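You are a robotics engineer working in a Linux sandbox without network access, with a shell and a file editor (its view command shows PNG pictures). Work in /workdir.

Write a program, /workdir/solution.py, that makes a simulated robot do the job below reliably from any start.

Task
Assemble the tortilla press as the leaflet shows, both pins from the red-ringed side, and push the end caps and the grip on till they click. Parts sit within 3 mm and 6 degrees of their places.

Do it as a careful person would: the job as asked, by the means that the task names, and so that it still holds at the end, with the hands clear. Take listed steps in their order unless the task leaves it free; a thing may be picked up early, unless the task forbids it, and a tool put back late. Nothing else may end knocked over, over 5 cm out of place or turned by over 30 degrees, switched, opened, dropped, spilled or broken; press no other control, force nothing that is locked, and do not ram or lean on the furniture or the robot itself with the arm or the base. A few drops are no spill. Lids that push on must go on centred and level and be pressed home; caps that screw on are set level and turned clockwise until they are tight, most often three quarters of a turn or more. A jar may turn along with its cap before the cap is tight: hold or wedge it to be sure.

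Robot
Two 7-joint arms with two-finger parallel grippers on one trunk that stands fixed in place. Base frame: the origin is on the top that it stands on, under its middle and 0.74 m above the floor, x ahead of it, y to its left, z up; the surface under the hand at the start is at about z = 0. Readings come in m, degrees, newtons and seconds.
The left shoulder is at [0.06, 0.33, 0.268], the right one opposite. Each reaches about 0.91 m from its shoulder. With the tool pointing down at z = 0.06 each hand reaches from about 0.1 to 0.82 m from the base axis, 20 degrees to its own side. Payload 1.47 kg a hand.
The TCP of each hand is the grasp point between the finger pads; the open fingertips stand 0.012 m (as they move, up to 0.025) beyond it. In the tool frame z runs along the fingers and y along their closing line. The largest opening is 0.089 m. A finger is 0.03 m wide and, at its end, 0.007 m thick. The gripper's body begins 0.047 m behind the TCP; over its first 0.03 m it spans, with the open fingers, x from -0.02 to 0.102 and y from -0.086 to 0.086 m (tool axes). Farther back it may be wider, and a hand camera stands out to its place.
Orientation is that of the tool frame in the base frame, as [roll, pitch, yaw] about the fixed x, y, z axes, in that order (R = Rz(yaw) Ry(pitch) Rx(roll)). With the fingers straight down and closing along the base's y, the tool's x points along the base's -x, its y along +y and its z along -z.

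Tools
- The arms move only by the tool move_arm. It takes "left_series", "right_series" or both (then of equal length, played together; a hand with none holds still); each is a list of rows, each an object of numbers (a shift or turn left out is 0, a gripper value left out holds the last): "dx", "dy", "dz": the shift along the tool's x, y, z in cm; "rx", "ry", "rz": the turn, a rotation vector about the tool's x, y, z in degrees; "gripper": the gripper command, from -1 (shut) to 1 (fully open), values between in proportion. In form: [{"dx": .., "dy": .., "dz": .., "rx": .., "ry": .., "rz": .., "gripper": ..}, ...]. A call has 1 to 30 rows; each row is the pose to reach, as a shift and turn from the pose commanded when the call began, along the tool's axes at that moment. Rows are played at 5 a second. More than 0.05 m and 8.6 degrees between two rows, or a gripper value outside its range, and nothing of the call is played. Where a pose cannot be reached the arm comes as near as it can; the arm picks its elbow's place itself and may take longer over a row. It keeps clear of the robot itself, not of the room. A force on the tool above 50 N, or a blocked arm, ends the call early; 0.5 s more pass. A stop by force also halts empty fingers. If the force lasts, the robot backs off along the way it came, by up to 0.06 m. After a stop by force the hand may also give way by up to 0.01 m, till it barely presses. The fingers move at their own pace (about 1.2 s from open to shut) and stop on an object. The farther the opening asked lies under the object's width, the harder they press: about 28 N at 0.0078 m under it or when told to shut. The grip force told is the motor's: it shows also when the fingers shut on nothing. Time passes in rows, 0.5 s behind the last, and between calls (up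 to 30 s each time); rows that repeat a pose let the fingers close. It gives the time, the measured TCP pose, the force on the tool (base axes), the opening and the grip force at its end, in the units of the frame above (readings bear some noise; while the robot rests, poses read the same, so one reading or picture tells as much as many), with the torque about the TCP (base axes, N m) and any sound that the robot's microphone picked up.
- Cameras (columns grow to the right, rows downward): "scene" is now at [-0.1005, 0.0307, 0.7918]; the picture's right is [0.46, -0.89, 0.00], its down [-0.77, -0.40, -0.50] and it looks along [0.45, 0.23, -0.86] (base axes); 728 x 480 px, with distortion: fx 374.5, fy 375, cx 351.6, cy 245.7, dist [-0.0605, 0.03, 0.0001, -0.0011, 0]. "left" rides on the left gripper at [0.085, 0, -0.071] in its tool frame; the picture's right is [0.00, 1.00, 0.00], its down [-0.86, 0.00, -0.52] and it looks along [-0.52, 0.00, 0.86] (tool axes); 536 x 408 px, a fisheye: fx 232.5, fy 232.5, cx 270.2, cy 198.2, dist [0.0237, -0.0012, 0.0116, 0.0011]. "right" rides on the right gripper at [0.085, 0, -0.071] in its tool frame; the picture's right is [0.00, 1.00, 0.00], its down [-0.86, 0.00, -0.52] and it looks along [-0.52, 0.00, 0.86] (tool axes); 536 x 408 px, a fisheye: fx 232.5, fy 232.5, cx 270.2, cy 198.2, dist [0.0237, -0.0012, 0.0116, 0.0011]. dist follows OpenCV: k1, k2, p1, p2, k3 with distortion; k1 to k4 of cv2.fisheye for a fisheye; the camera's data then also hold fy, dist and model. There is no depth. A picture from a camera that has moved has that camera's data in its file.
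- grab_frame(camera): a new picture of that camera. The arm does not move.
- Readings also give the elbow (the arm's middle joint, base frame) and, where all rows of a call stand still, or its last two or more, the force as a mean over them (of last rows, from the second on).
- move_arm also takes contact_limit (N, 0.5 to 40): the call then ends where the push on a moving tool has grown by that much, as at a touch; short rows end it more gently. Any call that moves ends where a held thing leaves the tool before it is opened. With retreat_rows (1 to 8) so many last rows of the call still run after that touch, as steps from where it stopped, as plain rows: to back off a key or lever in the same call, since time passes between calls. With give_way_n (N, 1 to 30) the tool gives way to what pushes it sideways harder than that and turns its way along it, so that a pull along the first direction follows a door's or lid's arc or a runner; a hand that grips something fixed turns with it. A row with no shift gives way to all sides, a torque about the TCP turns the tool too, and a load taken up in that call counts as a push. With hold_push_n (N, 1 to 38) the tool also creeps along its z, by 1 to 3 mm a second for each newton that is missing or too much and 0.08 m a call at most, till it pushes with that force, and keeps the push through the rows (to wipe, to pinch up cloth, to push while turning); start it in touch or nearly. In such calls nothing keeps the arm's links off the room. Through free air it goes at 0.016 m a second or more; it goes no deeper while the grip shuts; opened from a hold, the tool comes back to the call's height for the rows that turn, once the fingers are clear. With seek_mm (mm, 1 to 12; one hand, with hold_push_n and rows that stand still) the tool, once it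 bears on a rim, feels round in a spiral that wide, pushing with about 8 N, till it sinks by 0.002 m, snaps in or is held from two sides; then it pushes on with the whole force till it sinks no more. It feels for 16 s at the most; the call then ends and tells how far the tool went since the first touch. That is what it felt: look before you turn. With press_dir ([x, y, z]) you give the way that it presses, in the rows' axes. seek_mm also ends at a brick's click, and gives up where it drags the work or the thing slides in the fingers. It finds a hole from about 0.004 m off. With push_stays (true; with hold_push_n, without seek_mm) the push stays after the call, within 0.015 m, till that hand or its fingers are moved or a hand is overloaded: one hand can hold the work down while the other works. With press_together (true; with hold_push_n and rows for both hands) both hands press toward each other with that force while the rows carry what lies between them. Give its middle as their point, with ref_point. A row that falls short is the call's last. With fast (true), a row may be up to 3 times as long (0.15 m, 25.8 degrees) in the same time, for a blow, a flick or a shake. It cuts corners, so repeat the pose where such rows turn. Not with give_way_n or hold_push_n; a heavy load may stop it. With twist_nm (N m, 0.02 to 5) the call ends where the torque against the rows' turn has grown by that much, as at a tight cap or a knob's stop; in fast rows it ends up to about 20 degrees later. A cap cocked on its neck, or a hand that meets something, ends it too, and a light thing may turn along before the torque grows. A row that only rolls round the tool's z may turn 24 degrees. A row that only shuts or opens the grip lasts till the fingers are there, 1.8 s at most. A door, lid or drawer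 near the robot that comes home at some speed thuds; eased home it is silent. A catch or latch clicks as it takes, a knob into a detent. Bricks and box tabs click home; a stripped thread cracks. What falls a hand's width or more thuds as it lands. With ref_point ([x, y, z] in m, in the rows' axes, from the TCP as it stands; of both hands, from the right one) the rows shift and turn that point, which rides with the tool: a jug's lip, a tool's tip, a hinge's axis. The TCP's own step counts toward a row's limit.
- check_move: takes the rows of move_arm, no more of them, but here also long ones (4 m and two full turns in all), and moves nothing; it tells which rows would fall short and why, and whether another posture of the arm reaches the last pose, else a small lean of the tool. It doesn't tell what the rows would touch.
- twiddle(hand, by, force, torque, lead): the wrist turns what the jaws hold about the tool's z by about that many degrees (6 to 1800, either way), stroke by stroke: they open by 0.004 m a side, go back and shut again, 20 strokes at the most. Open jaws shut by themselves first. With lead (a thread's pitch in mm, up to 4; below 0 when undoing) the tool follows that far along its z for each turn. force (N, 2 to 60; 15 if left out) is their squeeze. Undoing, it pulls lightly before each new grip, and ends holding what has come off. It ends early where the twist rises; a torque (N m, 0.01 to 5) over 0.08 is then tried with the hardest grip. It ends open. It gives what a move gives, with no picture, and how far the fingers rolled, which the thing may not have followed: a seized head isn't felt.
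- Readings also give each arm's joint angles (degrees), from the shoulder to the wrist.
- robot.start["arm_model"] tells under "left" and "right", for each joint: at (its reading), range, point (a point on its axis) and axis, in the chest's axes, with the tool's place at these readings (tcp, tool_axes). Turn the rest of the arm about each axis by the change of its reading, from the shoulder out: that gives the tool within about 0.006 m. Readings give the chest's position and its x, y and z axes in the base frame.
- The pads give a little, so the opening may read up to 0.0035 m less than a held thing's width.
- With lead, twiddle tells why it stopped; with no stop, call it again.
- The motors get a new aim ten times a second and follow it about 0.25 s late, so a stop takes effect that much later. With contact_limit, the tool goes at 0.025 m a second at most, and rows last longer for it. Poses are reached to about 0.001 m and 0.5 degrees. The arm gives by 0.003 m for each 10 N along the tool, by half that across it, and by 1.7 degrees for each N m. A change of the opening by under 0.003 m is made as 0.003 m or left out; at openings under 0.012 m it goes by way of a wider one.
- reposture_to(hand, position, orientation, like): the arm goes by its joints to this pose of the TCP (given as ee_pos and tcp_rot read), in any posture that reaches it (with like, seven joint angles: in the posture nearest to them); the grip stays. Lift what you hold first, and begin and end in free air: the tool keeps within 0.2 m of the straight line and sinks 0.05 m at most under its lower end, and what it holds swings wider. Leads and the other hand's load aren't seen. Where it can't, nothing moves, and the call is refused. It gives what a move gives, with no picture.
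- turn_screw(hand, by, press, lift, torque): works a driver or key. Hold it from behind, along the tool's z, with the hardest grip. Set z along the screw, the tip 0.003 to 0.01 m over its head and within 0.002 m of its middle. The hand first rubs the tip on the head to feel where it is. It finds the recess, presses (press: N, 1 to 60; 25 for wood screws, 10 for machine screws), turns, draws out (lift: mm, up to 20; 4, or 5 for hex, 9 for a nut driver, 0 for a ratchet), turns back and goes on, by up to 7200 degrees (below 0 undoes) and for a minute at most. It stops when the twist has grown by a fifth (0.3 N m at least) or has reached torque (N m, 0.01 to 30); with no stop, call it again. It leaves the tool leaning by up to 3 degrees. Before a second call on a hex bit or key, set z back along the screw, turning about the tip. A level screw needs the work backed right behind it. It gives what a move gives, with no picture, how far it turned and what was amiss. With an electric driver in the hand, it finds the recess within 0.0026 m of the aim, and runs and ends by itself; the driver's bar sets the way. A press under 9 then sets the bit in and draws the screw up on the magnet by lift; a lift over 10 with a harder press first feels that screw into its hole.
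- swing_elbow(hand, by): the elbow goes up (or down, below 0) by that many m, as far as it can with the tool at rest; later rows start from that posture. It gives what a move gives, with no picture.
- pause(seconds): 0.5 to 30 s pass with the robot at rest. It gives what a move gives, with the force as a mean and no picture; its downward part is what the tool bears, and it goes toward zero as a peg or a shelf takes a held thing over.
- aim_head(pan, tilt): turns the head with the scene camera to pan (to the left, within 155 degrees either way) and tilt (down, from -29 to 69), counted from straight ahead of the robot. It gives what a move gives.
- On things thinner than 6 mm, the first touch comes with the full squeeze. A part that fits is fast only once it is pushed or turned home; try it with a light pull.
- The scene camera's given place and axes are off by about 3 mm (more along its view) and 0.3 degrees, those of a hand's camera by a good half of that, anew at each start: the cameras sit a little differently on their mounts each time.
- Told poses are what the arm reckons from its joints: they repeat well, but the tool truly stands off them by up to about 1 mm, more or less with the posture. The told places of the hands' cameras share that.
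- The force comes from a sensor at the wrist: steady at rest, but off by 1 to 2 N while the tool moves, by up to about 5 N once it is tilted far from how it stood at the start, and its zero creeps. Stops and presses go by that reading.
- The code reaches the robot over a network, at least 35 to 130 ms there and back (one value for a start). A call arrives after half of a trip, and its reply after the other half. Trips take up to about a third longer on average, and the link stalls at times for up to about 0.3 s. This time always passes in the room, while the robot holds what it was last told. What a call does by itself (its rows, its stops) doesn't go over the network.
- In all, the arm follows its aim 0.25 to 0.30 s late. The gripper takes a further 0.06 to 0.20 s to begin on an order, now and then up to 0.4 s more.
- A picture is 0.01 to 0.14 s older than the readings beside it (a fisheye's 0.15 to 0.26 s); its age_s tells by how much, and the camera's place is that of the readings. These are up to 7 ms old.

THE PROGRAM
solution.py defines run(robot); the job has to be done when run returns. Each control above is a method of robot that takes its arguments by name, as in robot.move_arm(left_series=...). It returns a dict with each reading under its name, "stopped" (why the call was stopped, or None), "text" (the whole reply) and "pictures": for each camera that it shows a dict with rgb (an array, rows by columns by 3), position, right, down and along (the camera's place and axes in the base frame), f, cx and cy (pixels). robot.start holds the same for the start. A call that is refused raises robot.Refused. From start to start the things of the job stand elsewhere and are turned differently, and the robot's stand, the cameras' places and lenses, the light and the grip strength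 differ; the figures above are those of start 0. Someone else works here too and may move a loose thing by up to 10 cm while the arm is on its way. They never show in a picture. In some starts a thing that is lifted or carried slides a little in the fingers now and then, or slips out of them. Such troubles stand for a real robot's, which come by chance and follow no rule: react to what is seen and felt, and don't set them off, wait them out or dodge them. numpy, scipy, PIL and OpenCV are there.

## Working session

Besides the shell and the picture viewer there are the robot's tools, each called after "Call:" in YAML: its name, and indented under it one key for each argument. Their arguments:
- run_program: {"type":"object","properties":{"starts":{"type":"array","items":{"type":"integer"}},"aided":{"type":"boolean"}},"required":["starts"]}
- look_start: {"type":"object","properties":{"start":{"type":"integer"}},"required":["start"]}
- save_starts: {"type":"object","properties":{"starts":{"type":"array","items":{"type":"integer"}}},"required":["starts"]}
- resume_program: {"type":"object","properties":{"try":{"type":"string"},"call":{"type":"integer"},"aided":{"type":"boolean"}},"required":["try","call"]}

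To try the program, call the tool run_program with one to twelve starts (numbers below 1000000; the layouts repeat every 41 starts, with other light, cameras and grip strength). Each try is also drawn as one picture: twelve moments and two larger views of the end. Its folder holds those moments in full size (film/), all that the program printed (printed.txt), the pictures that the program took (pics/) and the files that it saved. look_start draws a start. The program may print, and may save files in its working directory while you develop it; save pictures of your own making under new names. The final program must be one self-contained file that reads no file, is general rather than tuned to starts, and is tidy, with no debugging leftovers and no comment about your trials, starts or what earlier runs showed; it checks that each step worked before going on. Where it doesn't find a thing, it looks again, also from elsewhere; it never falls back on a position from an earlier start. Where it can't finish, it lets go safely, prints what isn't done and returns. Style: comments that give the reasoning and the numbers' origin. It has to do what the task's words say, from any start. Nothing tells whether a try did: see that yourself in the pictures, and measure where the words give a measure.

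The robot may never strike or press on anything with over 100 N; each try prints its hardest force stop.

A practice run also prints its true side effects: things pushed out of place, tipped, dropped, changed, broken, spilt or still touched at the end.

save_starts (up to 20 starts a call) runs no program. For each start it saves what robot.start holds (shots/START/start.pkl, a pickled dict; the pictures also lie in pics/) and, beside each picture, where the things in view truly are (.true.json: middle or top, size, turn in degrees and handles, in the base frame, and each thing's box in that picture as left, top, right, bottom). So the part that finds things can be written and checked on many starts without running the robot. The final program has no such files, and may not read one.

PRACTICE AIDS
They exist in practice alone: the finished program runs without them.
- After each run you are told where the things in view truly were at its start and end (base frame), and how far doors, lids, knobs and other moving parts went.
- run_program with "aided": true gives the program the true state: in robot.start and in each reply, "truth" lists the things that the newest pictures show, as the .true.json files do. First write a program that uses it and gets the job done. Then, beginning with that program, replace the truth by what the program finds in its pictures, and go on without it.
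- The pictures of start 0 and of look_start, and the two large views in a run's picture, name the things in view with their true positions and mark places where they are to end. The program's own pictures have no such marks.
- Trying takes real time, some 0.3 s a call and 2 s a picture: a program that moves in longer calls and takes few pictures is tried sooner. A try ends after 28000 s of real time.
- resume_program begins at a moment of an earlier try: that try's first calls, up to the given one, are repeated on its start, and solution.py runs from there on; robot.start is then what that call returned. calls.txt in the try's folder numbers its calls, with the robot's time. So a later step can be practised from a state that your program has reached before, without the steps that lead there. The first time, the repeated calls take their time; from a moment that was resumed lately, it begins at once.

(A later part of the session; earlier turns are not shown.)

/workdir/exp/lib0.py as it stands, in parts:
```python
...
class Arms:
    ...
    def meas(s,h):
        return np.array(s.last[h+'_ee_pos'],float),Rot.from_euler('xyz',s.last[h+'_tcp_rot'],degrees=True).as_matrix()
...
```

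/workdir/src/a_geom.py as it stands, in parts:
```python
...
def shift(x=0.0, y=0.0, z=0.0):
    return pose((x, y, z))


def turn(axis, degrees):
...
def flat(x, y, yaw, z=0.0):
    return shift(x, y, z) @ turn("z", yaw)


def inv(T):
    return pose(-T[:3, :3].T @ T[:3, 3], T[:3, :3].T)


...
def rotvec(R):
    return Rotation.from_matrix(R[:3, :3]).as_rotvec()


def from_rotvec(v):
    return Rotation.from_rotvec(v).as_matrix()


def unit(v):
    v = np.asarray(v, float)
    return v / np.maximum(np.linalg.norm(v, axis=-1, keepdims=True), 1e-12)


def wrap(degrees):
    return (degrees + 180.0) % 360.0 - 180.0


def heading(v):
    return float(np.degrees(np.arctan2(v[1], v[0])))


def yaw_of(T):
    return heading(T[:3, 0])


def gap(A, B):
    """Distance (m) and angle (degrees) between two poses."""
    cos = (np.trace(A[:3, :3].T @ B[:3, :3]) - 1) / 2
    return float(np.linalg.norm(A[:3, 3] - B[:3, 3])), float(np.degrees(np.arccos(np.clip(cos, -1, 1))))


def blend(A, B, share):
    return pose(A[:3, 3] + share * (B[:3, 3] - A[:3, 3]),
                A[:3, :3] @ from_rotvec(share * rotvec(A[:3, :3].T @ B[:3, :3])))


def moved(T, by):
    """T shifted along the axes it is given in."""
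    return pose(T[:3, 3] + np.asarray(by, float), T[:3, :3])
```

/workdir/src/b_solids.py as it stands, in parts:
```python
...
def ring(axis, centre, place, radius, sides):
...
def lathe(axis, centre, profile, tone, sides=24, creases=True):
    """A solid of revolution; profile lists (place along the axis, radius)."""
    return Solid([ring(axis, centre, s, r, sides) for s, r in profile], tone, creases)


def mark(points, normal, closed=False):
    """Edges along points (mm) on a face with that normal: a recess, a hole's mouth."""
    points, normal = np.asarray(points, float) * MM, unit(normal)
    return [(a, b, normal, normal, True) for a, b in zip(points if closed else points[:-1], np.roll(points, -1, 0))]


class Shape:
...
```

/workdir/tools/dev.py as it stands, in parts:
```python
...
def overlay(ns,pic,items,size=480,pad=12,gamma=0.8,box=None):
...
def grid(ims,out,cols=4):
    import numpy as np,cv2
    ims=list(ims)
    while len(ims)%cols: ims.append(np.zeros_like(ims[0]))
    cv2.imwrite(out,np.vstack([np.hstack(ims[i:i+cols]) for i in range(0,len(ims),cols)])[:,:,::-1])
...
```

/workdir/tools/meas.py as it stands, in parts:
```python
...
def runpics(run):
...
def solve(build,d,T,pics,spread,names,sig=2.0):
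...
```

View /tmp/a.png

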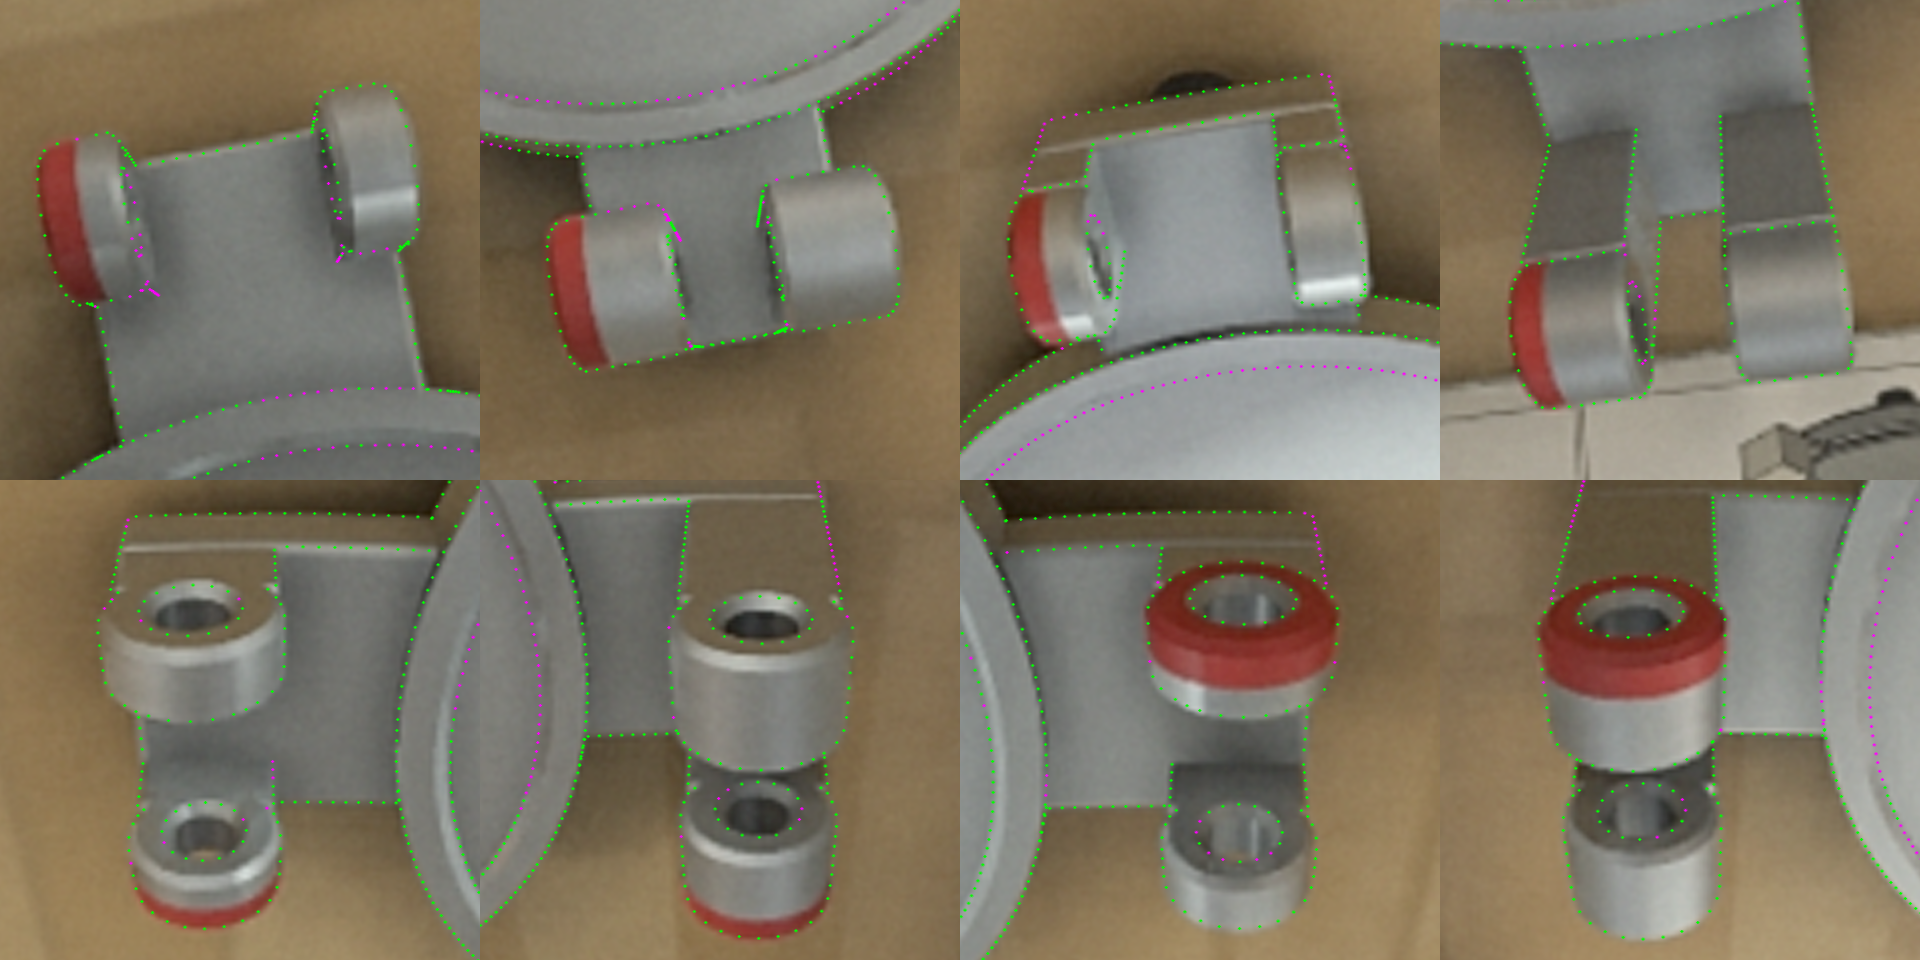

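```bash
cd /workdir; export OMP_NUM_THREADS=1 OPENBLAS_NUM_THREADS=1; cat > /tmp/f.py <<'E'
exec(open('/workdir/tools/meas.py').read())
P=runpics('006_start22')
ims=[]
def show(S,obs,n=3,**kw):
    for p,T in obs[:n]: ims.append(overlay(ns,p,[(S,T)],size=400,**kw))
def liner(d):
    R,t,nw,b0,b1,bw,bh=d
    return Shape([lathe('z',(0,0,0),[(0,R),(t,R)],'white',72),box((70,b0+1),(-nw,nw),(0,t),'white'),box((b0,b1),(-bw,bw),(0,bh),'white')],(),2.0)
S,obs=solve(liner,[79.5,3,11,92,112,12,22],flat(.426,-.364,-177)@shift(-.0165),[P[k] for k in(39,41,20,36,53,55,58,62,65,22,24)],[2,2,0,0,0,1],'R,t,nw,b0,b1,bw,bh'); show(S,obs,2)
def plate(d):
    R,t,rw,r0,r1,rh,lw,l0,lz0,lz1,y,z,re,hr=d
    return Shape([lathe('z',(0,0,0),[(0,R),(t,R)],'metal',72),box((-rw,rw),(r0,r1),(t,rh),'metal'),box((-lw,lw),(-y+6,-l0),(lz0,lz1),'metal'),
       lathe('x',(0,-y,z),[(-lw,re-1),(1-lw,re),(lw-1,re),(lw,re-1)],'metal')],mark(ring('x',(0,-y,z),lw,hr,16),(1,0,0),True)+mark(ring('x',(0,-y,z),-lw,hr,16),(-1,0,0),True),2.0)
S,obs=solve(plate,[84,4,6,-50,50,26,12,70,6,18,115,13,9,6],flat(.431,.05,-99)@shift(0,.02),[P[k] for k in(70,77,79,82,73)],[2,2,0,0,0,1],'R,t,rw,r0,r1,rh,lw,l0,lz0,lz1,y,z,re,hr'); show(S,obs,4)
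def lever(d):
    w,h,L,rs,Lt,tp,rt,re,hr,b0=d
    return Shape([box((-w,w),(-L,-b0),(-h,h),'metal'),lathe('x',(0,0,0),[(-w,re-.8),(.8-w,re),(w-.8,re),(w,re-.8)],'metal'),lathe('y',(0,0,0),[(-Lt,rt),(tp-Lt,rs),(-L,rs)],'metal')],mark(ring('x',(0,0,0),w,hr,16),(1,0,0),True)+mark(ring('x',(0,0,0),-w,hr,16),(-1,0,0),True),2.0)
S,obs=solve(lever,[6,8,174,5.5,234,6,3,8,5.5,5],flat(.317,.195,-90,.008)@shift(0,.113),[P[k] for k in(86,92,99,96,88,82,105,109)],[2,2,0,0,0,1],'w,h,L,rs,Lt,tp,rt,re,hr,b0'); show(S,obs,3)
def pin(d):
    r,hl,rs,L,tp,rt=d
    return Shape([lathe('x',(0,0,0),[(0,r),(hl-1,r),(hl,r-1)],'red'),lathe('x',(0,0,0),[(-L,rt),(tp-L,rs),(0,rs)],'metal')],(),1.5)
for c,y in(((.408,-.541),22),((.463,-.519),22)):
  S,obs=solve(pin,[10,18,4,59,6,1.5],flat(*c,y-90,.02)@shift(.0205),[P[k] for k in(44,46,49,53,55)],[2,2,1,0,2,1],'r,hl,rs,L,tp,rt'); print(np.degrees(np.arcsin(obs[0][1][2,0])))
show(S,obs,2)
def cap(d):
    r,L,c,cr=d
    return Shape([lathe('x',(0,0,0),[(-L,r-cr),(c-L,r),(0,r)],'black',8,False)],(),1.0)
for c in((.295,-.383),(.278,-.453)):
  S,obs=solve(cap,[10.8,18,2,2],flat(*c,-113,.01)@shift(.009),[P[k] for k in(58,62,65,39,41,55)],[2,2,1,0,2,5],'r,L,c,cr'); print(np.degrees(np.arcsin(obs[0][1][2,0])))
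  if c[0]>.29: show(S,obs,3,gamma=.5)
S,obs=solve(cap,[11.9,75,8,5],flat(.318,.274,13,.011)@shift(.0375),[P[k] for k in(103,105,109,86,88,92,96,99)],[2,2,1,0,2,3],'r,L,c,cr'); show(S,obs,3,gamma=.5);print(np.degrees(np.arcsin(obs[0][1][2,0])))
def rest(d):
    a,b,h=d
    return Shape([box((-a,a),(-b,b),(0,h),'wood')],(),2)
S,obs=solve(rest,[25,50,22],flat(.433,-.524,-68),[P[k] for k in(44,46,49,53,55)],[2,2,0,0,0,1],'a,b,h'); show(S,obs,3)
grid(ims,'/tmp/a.png',5)
E
time python3 /tmp/f.py
```

```text
left [-0.31 -0.72 -1.33] 0.9964621151691947
right [ 0.99 -2.37 -3.29] 0.9859181861987435
[ 443.29 -363.41    0.  ] -177.0295720980652 0.886970517508095
R=79.6 t=3.1 nw=13.0 b0=92.4 b1=112.1 bw=12.8 bh=20.3
[[ 0.16 -0.12 -0.06 -0.13  0.03  0.06  0.05 -0.01  0.03 -0.07 -0.06]
 [-0.34  0.09  0.    0.19  0.01  0.02 -0.05  0.11 -0.01  0.01  0.07]
 [ 0.09 -0.04 -0.02  0.08 -0.02  0.02 -0.04 -0.01  0.1  -0.03 -0.06]]
[451.25  47.28   0.  ] -98.64623019976356 0.8380582369627239
R=83.7 t=3.9 rw=7.1 r0=-44.3 r1=59.2 rh=24.5 lw=11.1 l0=70.2 lz0=2.4 lz1=14.5 y=114.5 z=10.9 re=9.7 hr=3.9
[[ 0.07 -0.21 -0.08  0.21  0.02]
 [-0.03  0.11  0.1  -0.09 -0.1 ]
 [ 0.04 -0.07 -0.   -0.02  0.01]]
[430.51 195.35   8.  ] -90.0353985136371 0.7610747142450885
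w=5.6 h=7.3 L=173.7 rs=5.5 Lt=234.0 tp=4.4 rt=3.6 re=8.3 hr=5.0 b0=4.7
[[-0.01  0.03  0.02 -0.03  0.01  0.    0.01 -0.01]
 [ 0.01 -0.16 -0.1   0.04  0.1  -0.13  0.29  0.  ]
 [-0.   -0.1  -0.07  0.01  0.   -0.23 -0.26 -0.01]]
[ 415.89 -561.03   19.37] -67.8460929159086 0.9403389608384782
r=9.9 hl=17.0 rs=3.0 L=60.1 tp=8.8 rt=0.1
[[ 0.04  0.03 -0.07 -0.03 -0.  ]
 [ 0.07 -0.04 -0.01 -0.04 -0.  ]
 [-0.02 -0.01  0.03  0.    0.  ]]
-2.0933180703355387
[ 471.11 -539.24   19.05] -68.63012906867341 0.9143772022545782
r=10.0 hl=16.9 rs=3.4 L=59.8 tp=9.8 rt=0.3
[[-0.01 -0.01  0.05 -0.06 -0.  ]
 [ 0.05 -0.04  0.02 -0.03  0.  ]
 [-0.01  0.02 -0.   -0.01 -0.  ]]
0.04477940276344977
[ 292.36 -391.13    8.44] -113.50940234592154 0.9562503733475598
r=10.6 L=18.3 c=1.9 cr=2.2
[[-0.01  0.03 -0.04  0.04 -0.01  0.01]
 [-0.02  0.02  0.06 -0.08  0.01  0.  ]
 [ 0.02  0.01 -0.02 -0.    0.   -0.  ]]
-5.385196045236003
[ 274.59 -461.28    9.41] -114.71521311229482 0.8996924751379588
r=10.5 L=19.0 c=2.7 cr=3.2
[[-0.02  0.03 -0.03  0.    0.    0.02]
 [-0.04  0.02  0.03  0.    0.   -0.01]
 [ 0.03 -0.   -0.03  0.   -0.   -0.  ]]
0.35351893436228693
[354.35 282.67   9.76] 13.408974506681853 0.900100223111829
r=11.8 L=74.6 c=6.1 cr=4.2
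[[-0.03  0.03 -0.01  0.   -0.01  0.03 -0.03  0.02]
 [-0.1   0.2  -0.19  0.01  0.02  0.02  0.11 -0.03]
 [-0.02 -0.01 -0.02 -0.01  0.03 -0.01  0.07 -0.03]]
-1.1069398891262847
[ 433.18 -523.99    0.  ] -68.32604950679222 0.7635923670170353
a=24.9 b=50.0 h=21.0
[[ 0.01  0.03 -0.02 -0.01 -0.  ]
 [ 0.14  0.02 -0.05 -0.1  -0.07]
 [ 0.    0.01  0.02 -0.03  0.03]]
real	0m37.427s
user	0m37.153s
sys	0m0.211s
```

View /tmp/a.png

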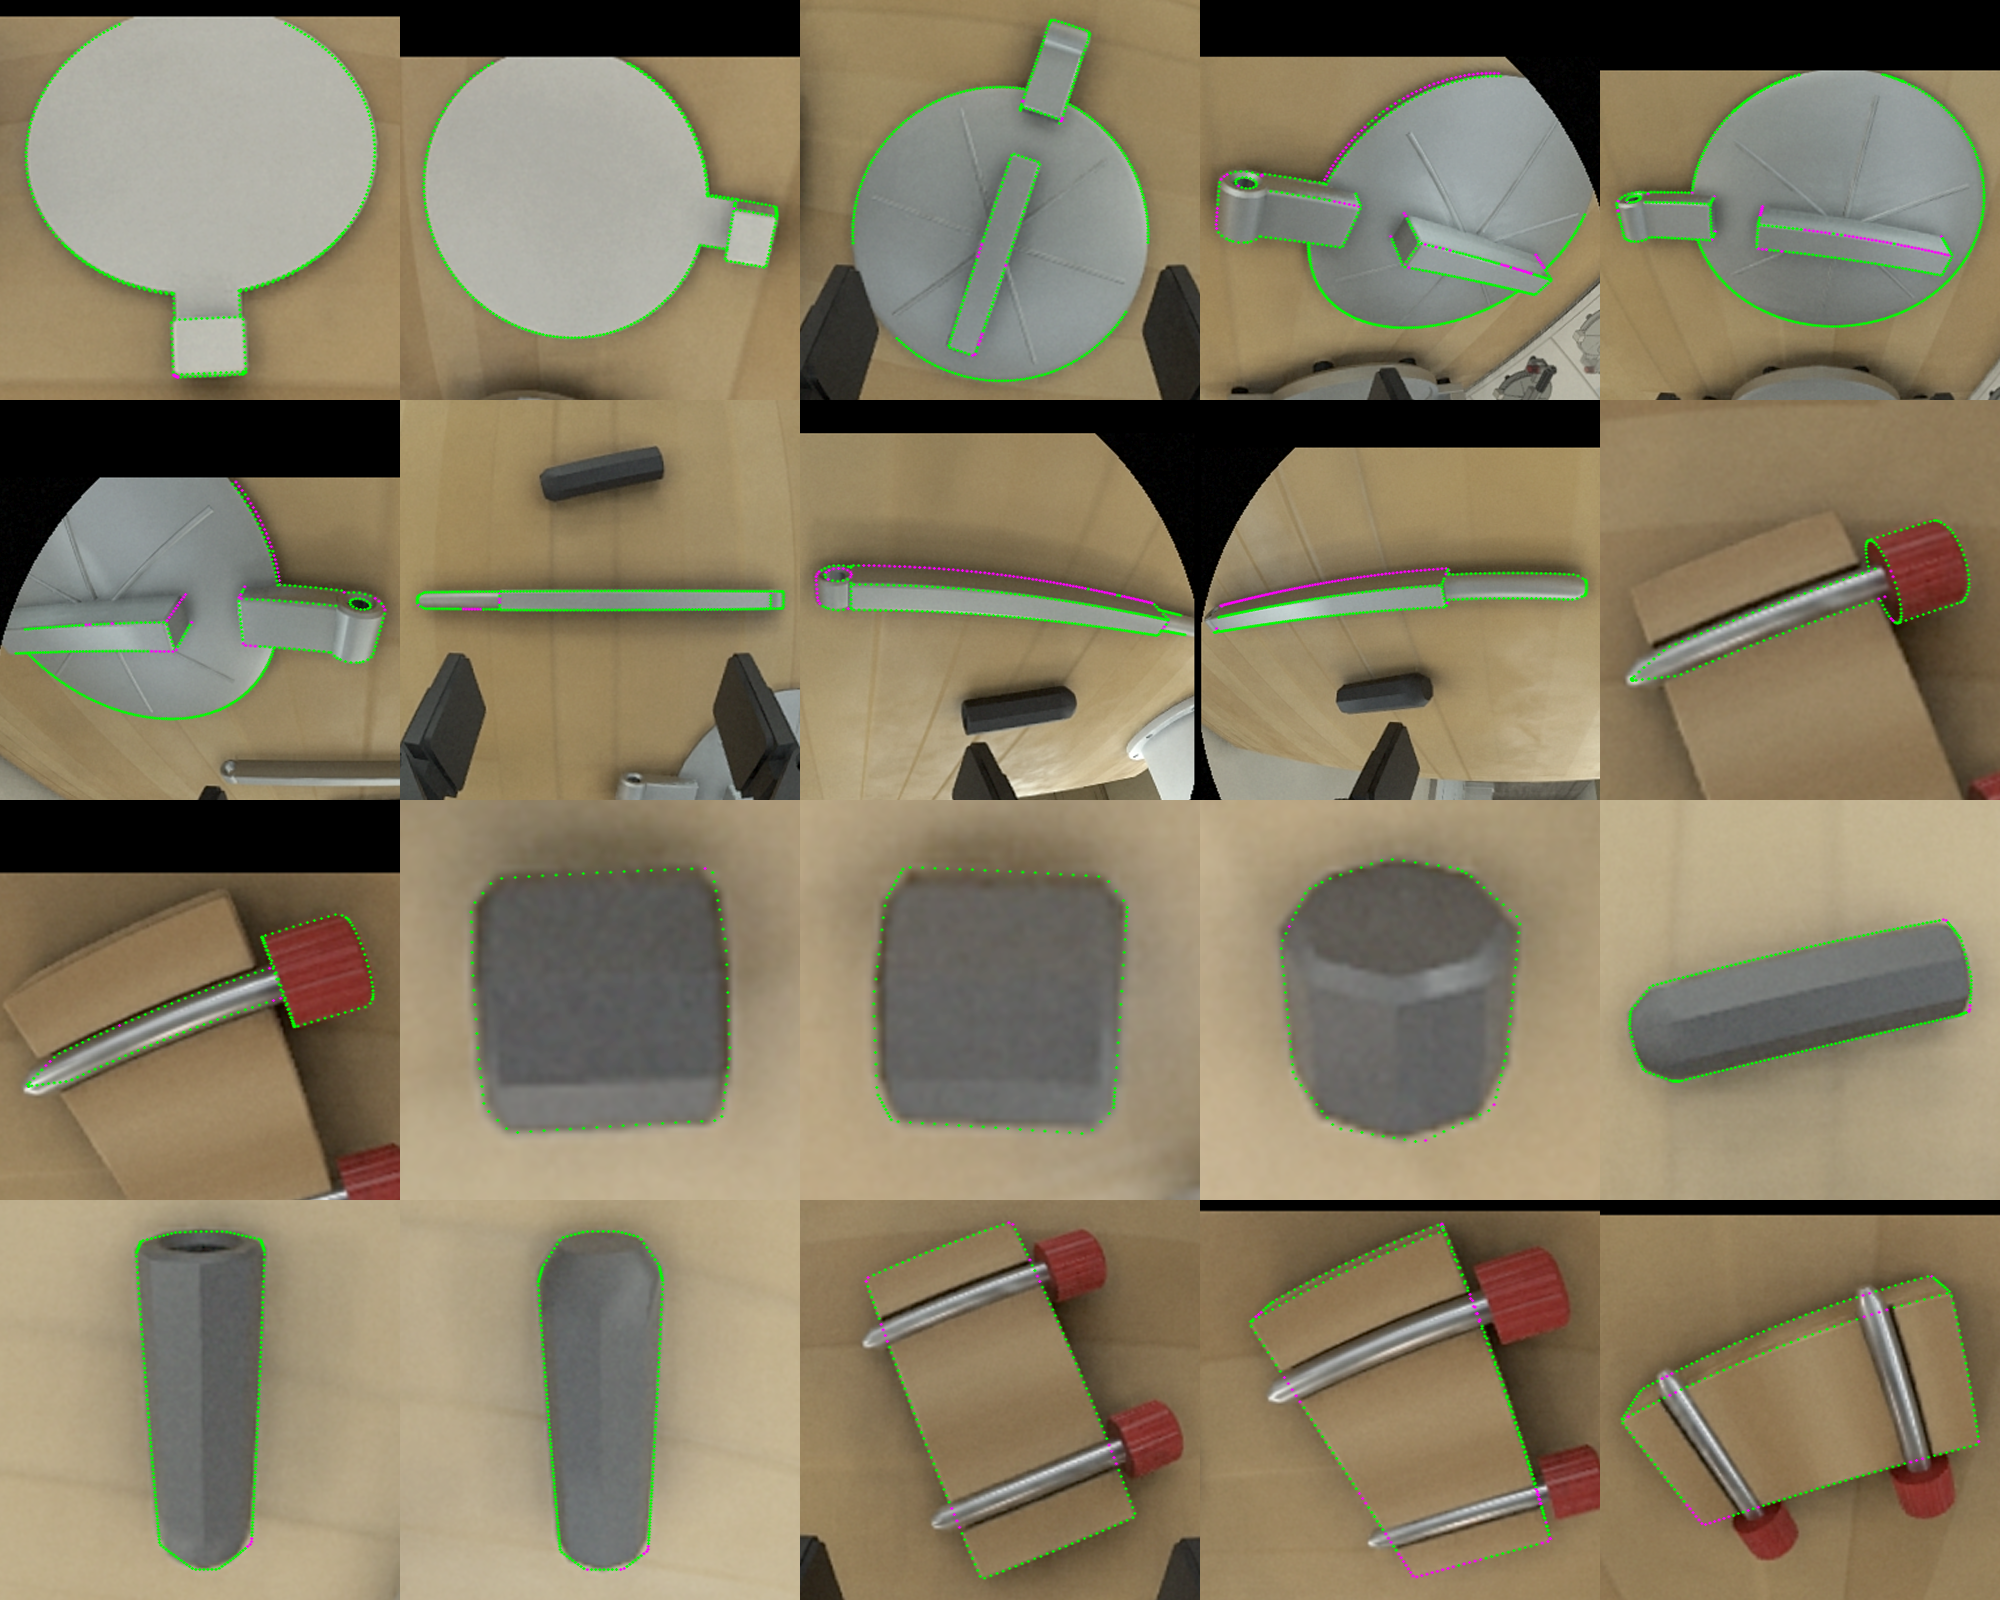

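```bash
cd /workdir
cat > src/c_parts.py <<'E'


# ----------------------------------------------------------------------------
# The parts (mm, measured by fitting these shapes to close pictures)
# The press's frame: origin on the table under the dish's middle, x to the red rings,
# y to the tall ears. Pins, caps and the grip have their x along their axis.
# ----------------------------------------------------------------------------

HINGE = (0, -115, 38)       # middle of the plate's hinge
PIVOT = (0, 115, 61)        # middle of the lever's hinge


def mouths(centre, faces, radius):
    return [e for x, side in faces for e in mark(ring("x", centre, x, radius, 16), (side, 0, 0), True)]


def base_shape():
    solids = [lathe("z", (0, 0, 0), [(15.5, 88), (25.5, 88)], "metal", 72),
              box((-22, 22), (-124.8, 124.8), (11.5, 22), "metal")]
    arc = np.radians(np.linspace(12, 348, 60))
    marks = mark(np.c_[80.2 * np.cos(arc), 80.2 * np.sin(arc), np.full(60, 25.5)], (0, 0, 1))
    for centre, inner in ((HINGE, 13), (PIVOT, 7)):
        _, y, z = centre
        solids += [lathe("x", centre, [(-22, 9.7), (-21, 10.7), (-inner - 1, 10.7), (-inner, 9.7)], "metal"),
                   lathe("x", centre, [(inner, 9.7), (inner + 1, 10.7), (19, 10.7)], "metal"),
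                   lathe("x", centre, [(19, 10.6), (21.7, 10.6), (22.7, 9.6)], "red")]
        solids += [box((s * inner, s * 22), (y - 9.7, y + 9.7), (22, z - 4.6), "metal") for s in (1, -1)]
        marks += mouths(centre, ((22.7, 1), (-22, -1), (inner, -1), (-inner, 1)), 6)
    return Shape(solids, marks, 2.0)


BASE = base_shape()
LINER = Shape([lathe("z", (0, 0, 0), [(0, 79.6), (3, 79.6)], "white", 72),
               box((70, 93), (-13, 13), (0, 3), "white"),
               box((92.3, 112.1), (-12.8, 12.8), (0, 20.5), "white")], (), 2.0)
PLATE = Shape([lathe("z", (0, 0, 0), [(0, 83.8), (4, 83.8)], "metal", 72),
               box((-7, 7), (-44.4, 59.3), (4, 25), "metal"),
               box((-11.3, 11.3), (-109, -70.2), (2.5, 14.6), "metal"),
               lathe("x", (0, -114.6, 11.5), [(-11.3, 8.6), (-10.3, 9.6), (10.3, 9.6), (11.3, 8.6)], "metal")],
              (), 2.0)
LEVER = Shape([box((-5.7, 5.7), (-173.8, -5), (-7.5, 7.5), "metal"),
               lathe("x", (0, 0, 0), [(-5.7, 7.4), (-4.9, 8.2), (4.9, 8.2), (5.7, 7.4)], "metal"),
               lathe("y", (0, 0, 0), [(-234, 3.5), (-229.5, 5.5), (-173.8, 5.5)], "metal")],
              mouths((0, 0, 0), ((5.7, 1), (-5.7, -1)), 5), 2.0)
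PIN = Shape([lathe("x", (0, 0, 0), [(0, 10), (16, 10), (17, 9)], "red"),
             lathe("x", (0, 0, 0), [(-60, 1.2), (-54, 3.7), (0, 3.7)], "metal")], (), 1.5)
CAP = Shape([lathe("x", (0, 0, 0), [(-18, 8.2), (-16, 10.2), (0, 10.2)], "black", 24, False)], (), 1.0)
GRIP = Shape([lathe("x", (0, 0, 0), [(-74.8, 7.3), (-68.5, 11.2), (0, 11.2)], "black", 24, False)], (), 1.5)
E
cat > /tmp/arm0.py <<'E'


FLIP = turn("x", 180)
ARM_FOOT = {"left": np.array([0.06, 0.33]), "right": np.array([0.06, -0.33])}
OPEN=0.0889
def tip(w): return np.sqrt(0.055**2-(w/2-0.009)**2)-0.030
def upright(p,yaw,lean=0): return pose(p)@turn('z',yaw)@turn('y',lean)@FLIP
class Arm:
    def __init__(self,robot,side,state):
        self.robot,self.side,self.state=robot,side,state
    def read(self,name): return self.state[self.side+'_'+name]
    @property
    def pose(self): return pose(self.read('ee_pos'),Rotation.from_euler('xyz',self.read('tcp_rot'),degrees=True).as_matrix())
    @property
    def force(self): return np.array(self.read('wrist_force'))
    def rows(self,poses,opening=None):
        here=inv(self.pose); rows=[]
        for T in poses:
            D=here@T
            row=dict(zip(('dx','dy','dz','rx','ry','rz'),map(float,(*(100*D[:3,3]),*np.degrees(rotvec(D))))))
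            if opening is not None: row['gripper']=float(np.clip(2*opening/OPEN-1,-1,1))
            rows.append(row)
        return rows
    def follow(self,poses,opening=None,**kw):
        for k in range(0,len(poses),30):
            r=self.robot.move_arm(**{self.side+'_series':self.rows(poses[k:k+30],opening)},**kw)
            self.state.update(r)
            if r['stopped']: print('STOP',r['stopped']); break
        return r
    def steps(self,A,B,step=0.035,angle=7):
        d,a=gap(A,B); n=int(max(1,np.ceil(d/step),np.ceil(a/angle)))
        return [blend(A,B,i/n) for i in range(1,n+1)]
    def line(self,T,step=0.03,opening=None,hold=1,**kw): return self.follow(self.steps(self.pose,T,step)+[T]*hold,opening,**kw)
    def settle(self,T):
        for _ in range(3):
            d,a=gap(self.pose,T)
            if d<0.00025 and a<0.2: break
            self.line(T)
    def grip(self,opening):
        r=self.follow([self.pose],opening); r=self.follow([self.pose]*2); return self.read('opening')
    def polar(self,T):
        z=-T[:3,2]; ax=np.cross([0,0,1],z); lean=unit(ax)*np.arccos(np.clip(z[2],-1,1))
        v=T[:2,3]-ARM_FOOT[self.side]; a=heading(v)
        return np.array([np.linalg.norm(v),a,T[2,3],wrap(yaw_of(from_rotvec(-lean)@T[:3,:3])-a),lean[0],lean[1]])
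    def unpolar(self,q):
        a=np.radians(q[1]); p=(*(ARM_FOOT[self.side]+q[0]*np.array([np.cos(a),np.sin(a)])),q[2])
        return pose(p,from_rotvec([q[4],q[5],0]))@turn('z',q[1]+q[3])@FLIP
    def travel(self,T,z=0.14,opening=None):
        a,b=self.polar(self.pose),self.polar(T)
        j7=self.read('joint angles')[6]*(-1 if self.side=='right' else 1); a[3]+=360*round((j7-a[3])/360)
        a2,b2=a.copy(),b.copy(); a2[2]=max(a[2],z); b2[2]=max(b[2],z); P=[self.pose]
        for u,v in((a,a2),(a2,b2),(b2,b)):
            if np.allclose(u,v): continue
            n=int(max(1,abs(v[3]+v[1]-u[3]-u[1])/7,np.hypot(v[0]-u[0],np.radians(v[1]-u[1])*max(u[0],v[0]))/0.035)+1)
            for i in range(1,n+1): P+=self.steps(P[-1],self.unpolar(u+(v-u)*i/n))
        r=self.follow(P[1:]+[T],opening); self.settle(T)
        d,a=gap(self.pose,T)
        if d>0.001 or a>1: print('off',self.side,d,a,self.read('joint angles'))
        return r
    def say(self,tag,r=None):
        print(tag,self.side,np.round(self.pose[:3,3]*1000,1),'F',self.force,'T',self.read('ft_torque'),'w',self.read('opening'),self.read('grasp_force'),{k:v for k,v in (r or {}).items() if k not in('text','truth','pictures','time_s','chest position','chest axes','head pan, tilt') and not k.startswith(('left','right')) and v})
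    def snap(self):
        return self.robot.grab_frame(camera=self.side)
E
cat > tools/recorder.py <<'E'


class _Recorder:
    def __init__(self, robot):
        self._robot, self.start, self.Refused = robot, robot.start, robot.Refused
        self._log = [("start", {}, robot.start)]

    def __getattr__(self, name):
        def call(**kw):
            try:
                reply = getattr(self._robot, name)(**kw)
            except self.Refused as e:
                self._log.append((name, kw, {"refused": str(e)}))
                raise
            self._log.append((name, kw, reply))
            return reply
        return call


_run = run


def run(robot):
    import pickle
    np.set_printoptions(precision=4, suppress=True, linewidth=200)
    rec = _Recorder(robot)
    try:
        _run(rec)
    finally:
        with open("log.pkl", "wb") as f:
            pickle.dump(rec._log, f)
E
cp /tmp/arm0.py exp/arm0.py; cat > exp/e3.py <<'E'

def run(robot):
    S=dict(robot.start); L,R=Arm(robot,'left',S),Arm(robot,'right',S)
    B=flat(.4402,-.1614,-89.6)
    # liner
    T=flat(.4430,-.3634,-177.0); G=upright((.102,0,.005+tip(.026)),0)
    G=G@turn('z',180)
    R.travel(moved(T@G,(0,0,.05)),opening=0.045); R.line(T@G); R.settle(T@G); R.say('at liner'); R.grip(0); R.say('gripped')
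    R.line(moved(T@G,(0,0,.06))); R.say('lifted',robot.pause(seconds=0.5)); R.snap()
    P=B@shift(0,0,.022)@G
    R.travel(moved(P,(0,0,.015)),z=0.11); R.snap()
    r=R.line(moved(P,(0,0,-.003)),step=0.002,contact_limit=3); R.say('down',r); print(P[:3,3])
    R.grip(0.045); R.line(moved(P,(0,0,.1))); R.snap()
    R.travel(upright((.35,-.5,.2),-90))
    # plate
    T=flat(.45125,.0473,-98.6); G=upright((0,-.008,.007+tip(.014)),90)
    L.travel(moved(T@G,(0,0,.05)),opening=0.04); L.line(T@G); L.settle(T@G); L.say('at plate'); L.grip(0); L.say('gripped')
    L.line(moved(T@G,(0,0,.06))); S.update(robot.pause(seconds=0.5)); L.say('lifted'); L.snap()
    P=B@shift(0,0,.0255)@G
    L.travel(moved(P,(0,0,.03)),z=0.12); L.snap()
    r=L.line(moved(P,(0,0,-.003)),step=0.002,contact_limit=4); L.say('down',r); print(P[:3,3])
    L.grip(0.04); L.line(moved(P,(0,0,.1))); L.snap()
    L.travel(upright((.35,.3,.2),90))
    # pin
    T=flat(.4159,-.5610,-68.0,.0195); G=upright((.0175,0,-.010+tip(.02)),0)
    R.travel(moved(T@G,(0,0,.05)),opening=0.035); R.line(T@G); R.settle(T@G); R.say('at pin'); R.grip(0); R.say('gripped')
    R.line(moved(T@G,(0,0,.06))); R.snap()
    H=lambda x:B@shift(x,-.115,.038)@G
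    R.travel(H(.0227+.060+.008)); R.snap()
    for x in np.arange(.085,.019,-.005):
        r=R.line(H(x),step=0.002,contact_limit=8); R.say(f'pin {x:.3f}',r)
        if r['stopped']: break
    R.snap()
    print(r['text'])
E
cat src/a_geom.py exp/arm0.py exp/e3.py tools/recorder.py > solution.py
```

```text
(no output)
```

Call:
run_program:
  starts: [22]
  aided: true

```text
start 22: the program ran to its end; ended at 124 s after 83 calls; force stops 0; side effects: press pin0 is still touched; picture: runs/007_start22/film.png
truly, at the start (base frame, m): tortilla press base middle [0.44, -0.161, 0.036], turned -90.0 degrees; press liner middle [0.426, -0.364, 0.011], turned -177.0 degrees; pressing plate middle [0.431, 0.05, 0.013], turned -99.0 degrees; press lever middle [0.317, 0.195, 0.008], turned -90.0 degrees; press pin middle [0.408, -0.541, 0.02], turned 22.0 degrees; press pin middle [0.463, -0.519, 0.02], turned -158.0 degrees; lever grip middle [0.318, 0.274, 0.011], turned -77.0 degrees; end cap middle [0.295, -0.383, 0.01], turned -113.0 degrees; end cap middle [0.278, -0.453, 0.01], turned -114.0 degrees; pin rest middle [0.433, -0.524, 0.011], turned -68.0 degrees; leaflet middle [0.684, -0.15, 0.133], turned -90.0 degrees
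truly, at the end (base frame, m): tortilla press base middle [0.44, -0.161, 0.036], turned -90.0 degrees; press liner middle [0.44, -0.178, 0.035], turned -90.0 degrees; pressing plate middle [0.42, -0.161, 0.041], turned -90.0 degrees; press lever middle [0.317, 0.195, 0.008], turned -90.0 degrees; press pin middle [0.325, -0.163, 0.039], turned -4.0 degrees; press pin middle [0.463, -0.519, 0.02], turned -158.0 degrees; lever grip middle [0.318, 0.274, 0.011], turned -77.0 degrees; end cap middle [0.295, -0.383, 0.01], turned -113.0 degrees; end cap middle [0.278, -0.453, 0.01], turned -114.0 degrees; pin rest middle [0.433, -0.524, 0.011], turned -68.0 degrees; leaflet middle [0.684, -0.15, 0.133], turned -90.0 degrees
 -250.7   53.3] F [-0.5 -0.2  1.3] T [0.03, 0.02, 0.04] w 0.0192 27.5 {}
pin 0.065 right [ 325.8 -244.5   52.5] F [-0.5 -0.3  0.2] T [-0.02, 0.05, 0.07] w 0.0192 27.9 {}
pin 0.060 right [ 325.7 -240.1   52.7] F [-0.5  0.3 -0.2] T [-0.01, -0.04, 0.03] w 0.0192 28.0 {}
pin 0.055 right [ 325.5 -234.8   52.8] F [-0.5 -0.2 -0.6] T [-0.07, 0.0, 0.06] w 0.0192 27.3 {}
pin 0.050 right [ 325.9 -229.    52.8] F [-0.8 -0.1 -0.2] T [-0.05, 0.04, 0.08] w 0.0192 27.4 {}
pin 0.045 right [ 325.5 -225.4   53.5] F [-0.4  0.3 -0.5] T [-0.05, -0.04, 0.03] w 0.0192 27.5 {}
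pin 0.040 right [ 325.3 -219.3   53.8] F [ 1.2 -0.1  0.4] T [0.0, -0.01, -0.02] w 0.0192 27.5 {}
pin 0.035 right [ 325.9 -214.5   53.3] F [-1.  -0.8  3.5] T [0.06, 0.03, 0.04] w 0.0192 27.8 {}
pin 0.030 right [ 325.7 -209.3   53.3] F [ 0.7 -0.9  2.7] T [0.05, -0.02, -0.01] w 0.0192 28.7 {}
pin 0.025 right [ 325.4 -205.5   52.8] F [-0.3 -1.8  5.6] T [0.11, 0.04, 0.02] w 0.0192 27.8 {}
STOP stopped in row 4 (right hand): the force on the tool changed by as much as was asked; the commanded pose now lies on the row's line, as far along as the tool got
pin 0.020 right [ 325.2 -202.2   53.4] F [0.2 0.4 0.8] T [0.01, 0.0, 0.01] w 0.0192 27.3 {'stopped': "stopped in row 4 (right hand): the force on the tool changed by as much as was asked; the commanded pose now lies on the row's line, as far along as the tool got", 'stopped in row 4 (right hand)': "the force on the tool changed by as much as was asked; the commanded pose now lies on the row's line, as far along as the tool got"}
time_s: 123.3
left_ee_pos: [0.3498, 0.2997, 0.2]
left_tcp_rot: [-179.9, 0.2, 90.0]
left_wrist_force: [0.6, 0.1, -0.3]
left_ft_torque: [-0.02, 0.08, 0.0]
left_opening: 0.0396
left_grasp_force: 0.1
left_joint angles: [17.9, -35.2, -11.0, 152.4, -6.9, 62.5, 102.1]
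left_elbow: [-0.0581, 0.3788, 0.5371]
right_ee_pos: [0.3252, -0.2022, 0.0534]
right_tcp_rot: [180.0, 0.0, -89.8]
right_wrist_force: [0.2, 0.4, 0.8]
right_ft_torque: [0.01, 0.0, 0.01]
right_opening: 0.0192
right_grasp_force: 27.3
right_joint angles: [-7.1, -14.9, 36.9, 163.7, 18.2, 29.5, 102.7]
right_elbow: [0.03, -0.294, 0.5618]
right joints allow a turn about the tool's z of: [100.0, -300.0]
chest position: [0.0001, 0.0003, 0.268]
chest axes: [[1.0, 0.0, 0.0], [0.0, 1.0, 0.0], [0.0, 0.0, 1.0]]
head pan, tilt: [-10.7, 58.6]
stopped in row 4 (right hand): the force on the tool changed by as much as was asked; the commanded pose now lies on the row's line, as far along as the tool got
```

```bash
cd /workdir; d=$(ls -d runs/* | tail -1); ls $d; cat $d/printed.txt | cut -c1-220 | head -40; tail -3 $d/calls.txt
```

```text
calls.txt
film
film.png
log.pkl
pics
printed.txt
solution.py
at liner right [ 341.  -369.    30.2] F [0.1 0.1 0.1] T [-0.01, 0.01, 0.01] w 0.0453 0.0 {}
gripped right [ 341.1 -368.6   30.2] F [0.  0.2 0.1] T [-0.02, 0.0, 0.03] w 0.0261 27.7 {}
lifted right [ 340.3 -368.9   89.5] F [ 0.2  0.2 -0.8] T [-0.03, 0.1, 0.0] w 0.0261 27.5 {}
STOP stopped in row 9 (right hand): the force on the tool changed by as much as was asked; the commanded pose now lies on the row's line, as far along as the tool got
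down right [ 441.6 -263.6   54.1] F [-0.1 -0.2  0.9] T [0.06, -0.03, 0.01] w 0.0261 27.9 {'stopped': "stopped in row 9 (right hand): the force on the tool changed by as much as was asked; the commanded pose now lies on t
[ 0.4409 -0.2634  0.0519]
at plate left [443.4  48.8  32.2] F [-0.1  0.1  0. ] T [0.02, 0.0, -0.01] w 0.0396 0.1 {}
gripped left [443.3  48.3  32.9] F [-0.1 -0.6  2.3] T [-0.01, 0.01, 0.02] w 0.0159 27.7 {}
lifted left [443.2  48.7  90.8] F [-0.1  0.  -5.1] T [0.0, -0.02, 0.0] w 0.0159 28.1 {}
STOP stopped in row 17 (left hand): the force on the tool changed by as much as was asked; the commanded pose now lies on the row's line, as far along as the tool got
down left [ 432.1 -161.1   60.9] F [ 0.  -0.1 -2.8] T [0.0, -0.01, 0.02] w 0.0159 28.2 {'stopped': "stopped in row 17 (left hand): the force on the tool changed by as much as was asked; the commanded pose now lies on the
[ 0.4322 -0.1615  0.0575]
off right 0.0010808902822047543 0.41231051330760254 [-31.4, 7.3, -2.8, 134.3, 0.6, 38.2, 33.0]
at pin right [ 422.6 -576.9   34.8] F [0.2 0.1 0.2] T [-0.01, 0.02, 0.01] w 0.0351 0.1 {}
gripped right [ 422.5 -576.9   34.7] F [0.1 0.2 0.1] T [-0.03, 0.0, 0.0] w 0.0195 27.9 {}
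pin 0.085 right [ 325.5 -264.6   53.7] F [-0.1  0.3 -0.1] T [-0.05, -0.04, 0.0] w 0.0192 27.8 {}
pin 0.080 right [ 326.2 -259.9   52.8] F [ 0.3  0.4 -0.3] T [-0.07, 0.02, 0.01] w 0.0192 28.0 {}
pin 0.075 right [ 325.7 -253.8   53.2] F [1.  0.3 0.7] T [0.04, 0.0, -0.05] w 0.0192 27.8 {}
pin 0.070 right [ 326.  -250.7   53.3] F [-0.5 -0.2  1.3] T [0.03, 0.02, 0.04] w 0.0192 27.5 {}
pin 0.065 right [ 325.8 -244.5   52.5] F [-0.5 -0.3  0.2] T [-0.02, 0.05, 0.07] w 0.0192 27.9 {}
pin 0.060 right [ 325.7 -240.1   52.7] F [-0.5  0.3 -0.2] T [-0.01, -0.04, 0.03] w 0.0192 28.0 {}
pin 0.055 right [ 325.5 -234.8   52.8] F [-0.5 -0.2 -0.6] T [-0.07, 0.0, 0.06] w 0.0192 27.3 {}
pin 0.050 right [ 325.9 -229.    52.8] F [-0.8 -0.1 -0.2] T [-0.05, 0.04, 0.08] w 0.0192 27.4 {}
pin 0.045 right [ 325.5 -225.4   53.5] F [-0.4  0.3 -0.5] T [-0.05, -0.04, 0.03] w 0.0192 27.5 {}
pin 0.040 right [ 325.3 -219.3   53.8] F [ 1.2 -0.1  0.4] T [0.0, -0.01, -0.02] w 0.0192 27.5 {}
pin 0.035 right [ 325.9 -214.5   53.3] F [-1.  -0.8  3.5] T [0.06, 0.03, 0.04] w 0.0192 27.8 {}
pin 0.030 right [ 325.7 -209.3   53.3] F [ 0.7 -0.9  2.7] T [0.05, -0.02, -0.01] w 0.0192 28.7 {}
pin 0.025 right [ 325.4 -205.5   52.8] F [-0.3 -1.8  5.6] T [0.11, 0.04, 0.02] w 0.0192 27.8 {}
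STOP stopped in row 4 (right hand): the force on the tool changed by as much as was asked; the commanded pose now lies on the row's line, as far along as the tool got
pin 0.020 right [ 325.2 -202.2   53.4] F [0.2 0.4 0.8] T [0.01, 0.0, 0.01] w 0.0192 27.3 {'stopped': "stopped in row 4 (right hand): the force on the tool changed by as much as was asked; the commanded pose now lies on t
time_s: 123.3
left_ee_pos: [0.3498, 0.2997, 0.2]
left_tcp_rot: [-179.9, 0.2, 90.0]
left_wrist_force: [0.6, 0.1, -0.3]
left_ft_torque: [-0.02, 0.08, 0.0]
left_opening: 0.0396
left_grasp_force: 0.1
left_joint angles: [17.9, -35.2, -11.0, 152.4, -6.9, 62.5, 102.1]
left_elbow: [-0.0581, 0.3788, 0.5371]
right_ee_pos: [0.3252, -0.2022, 0.0534]
81 121.8 s move_arm
82 123.3 s move_arm
83 123.5 s grab_frame
```

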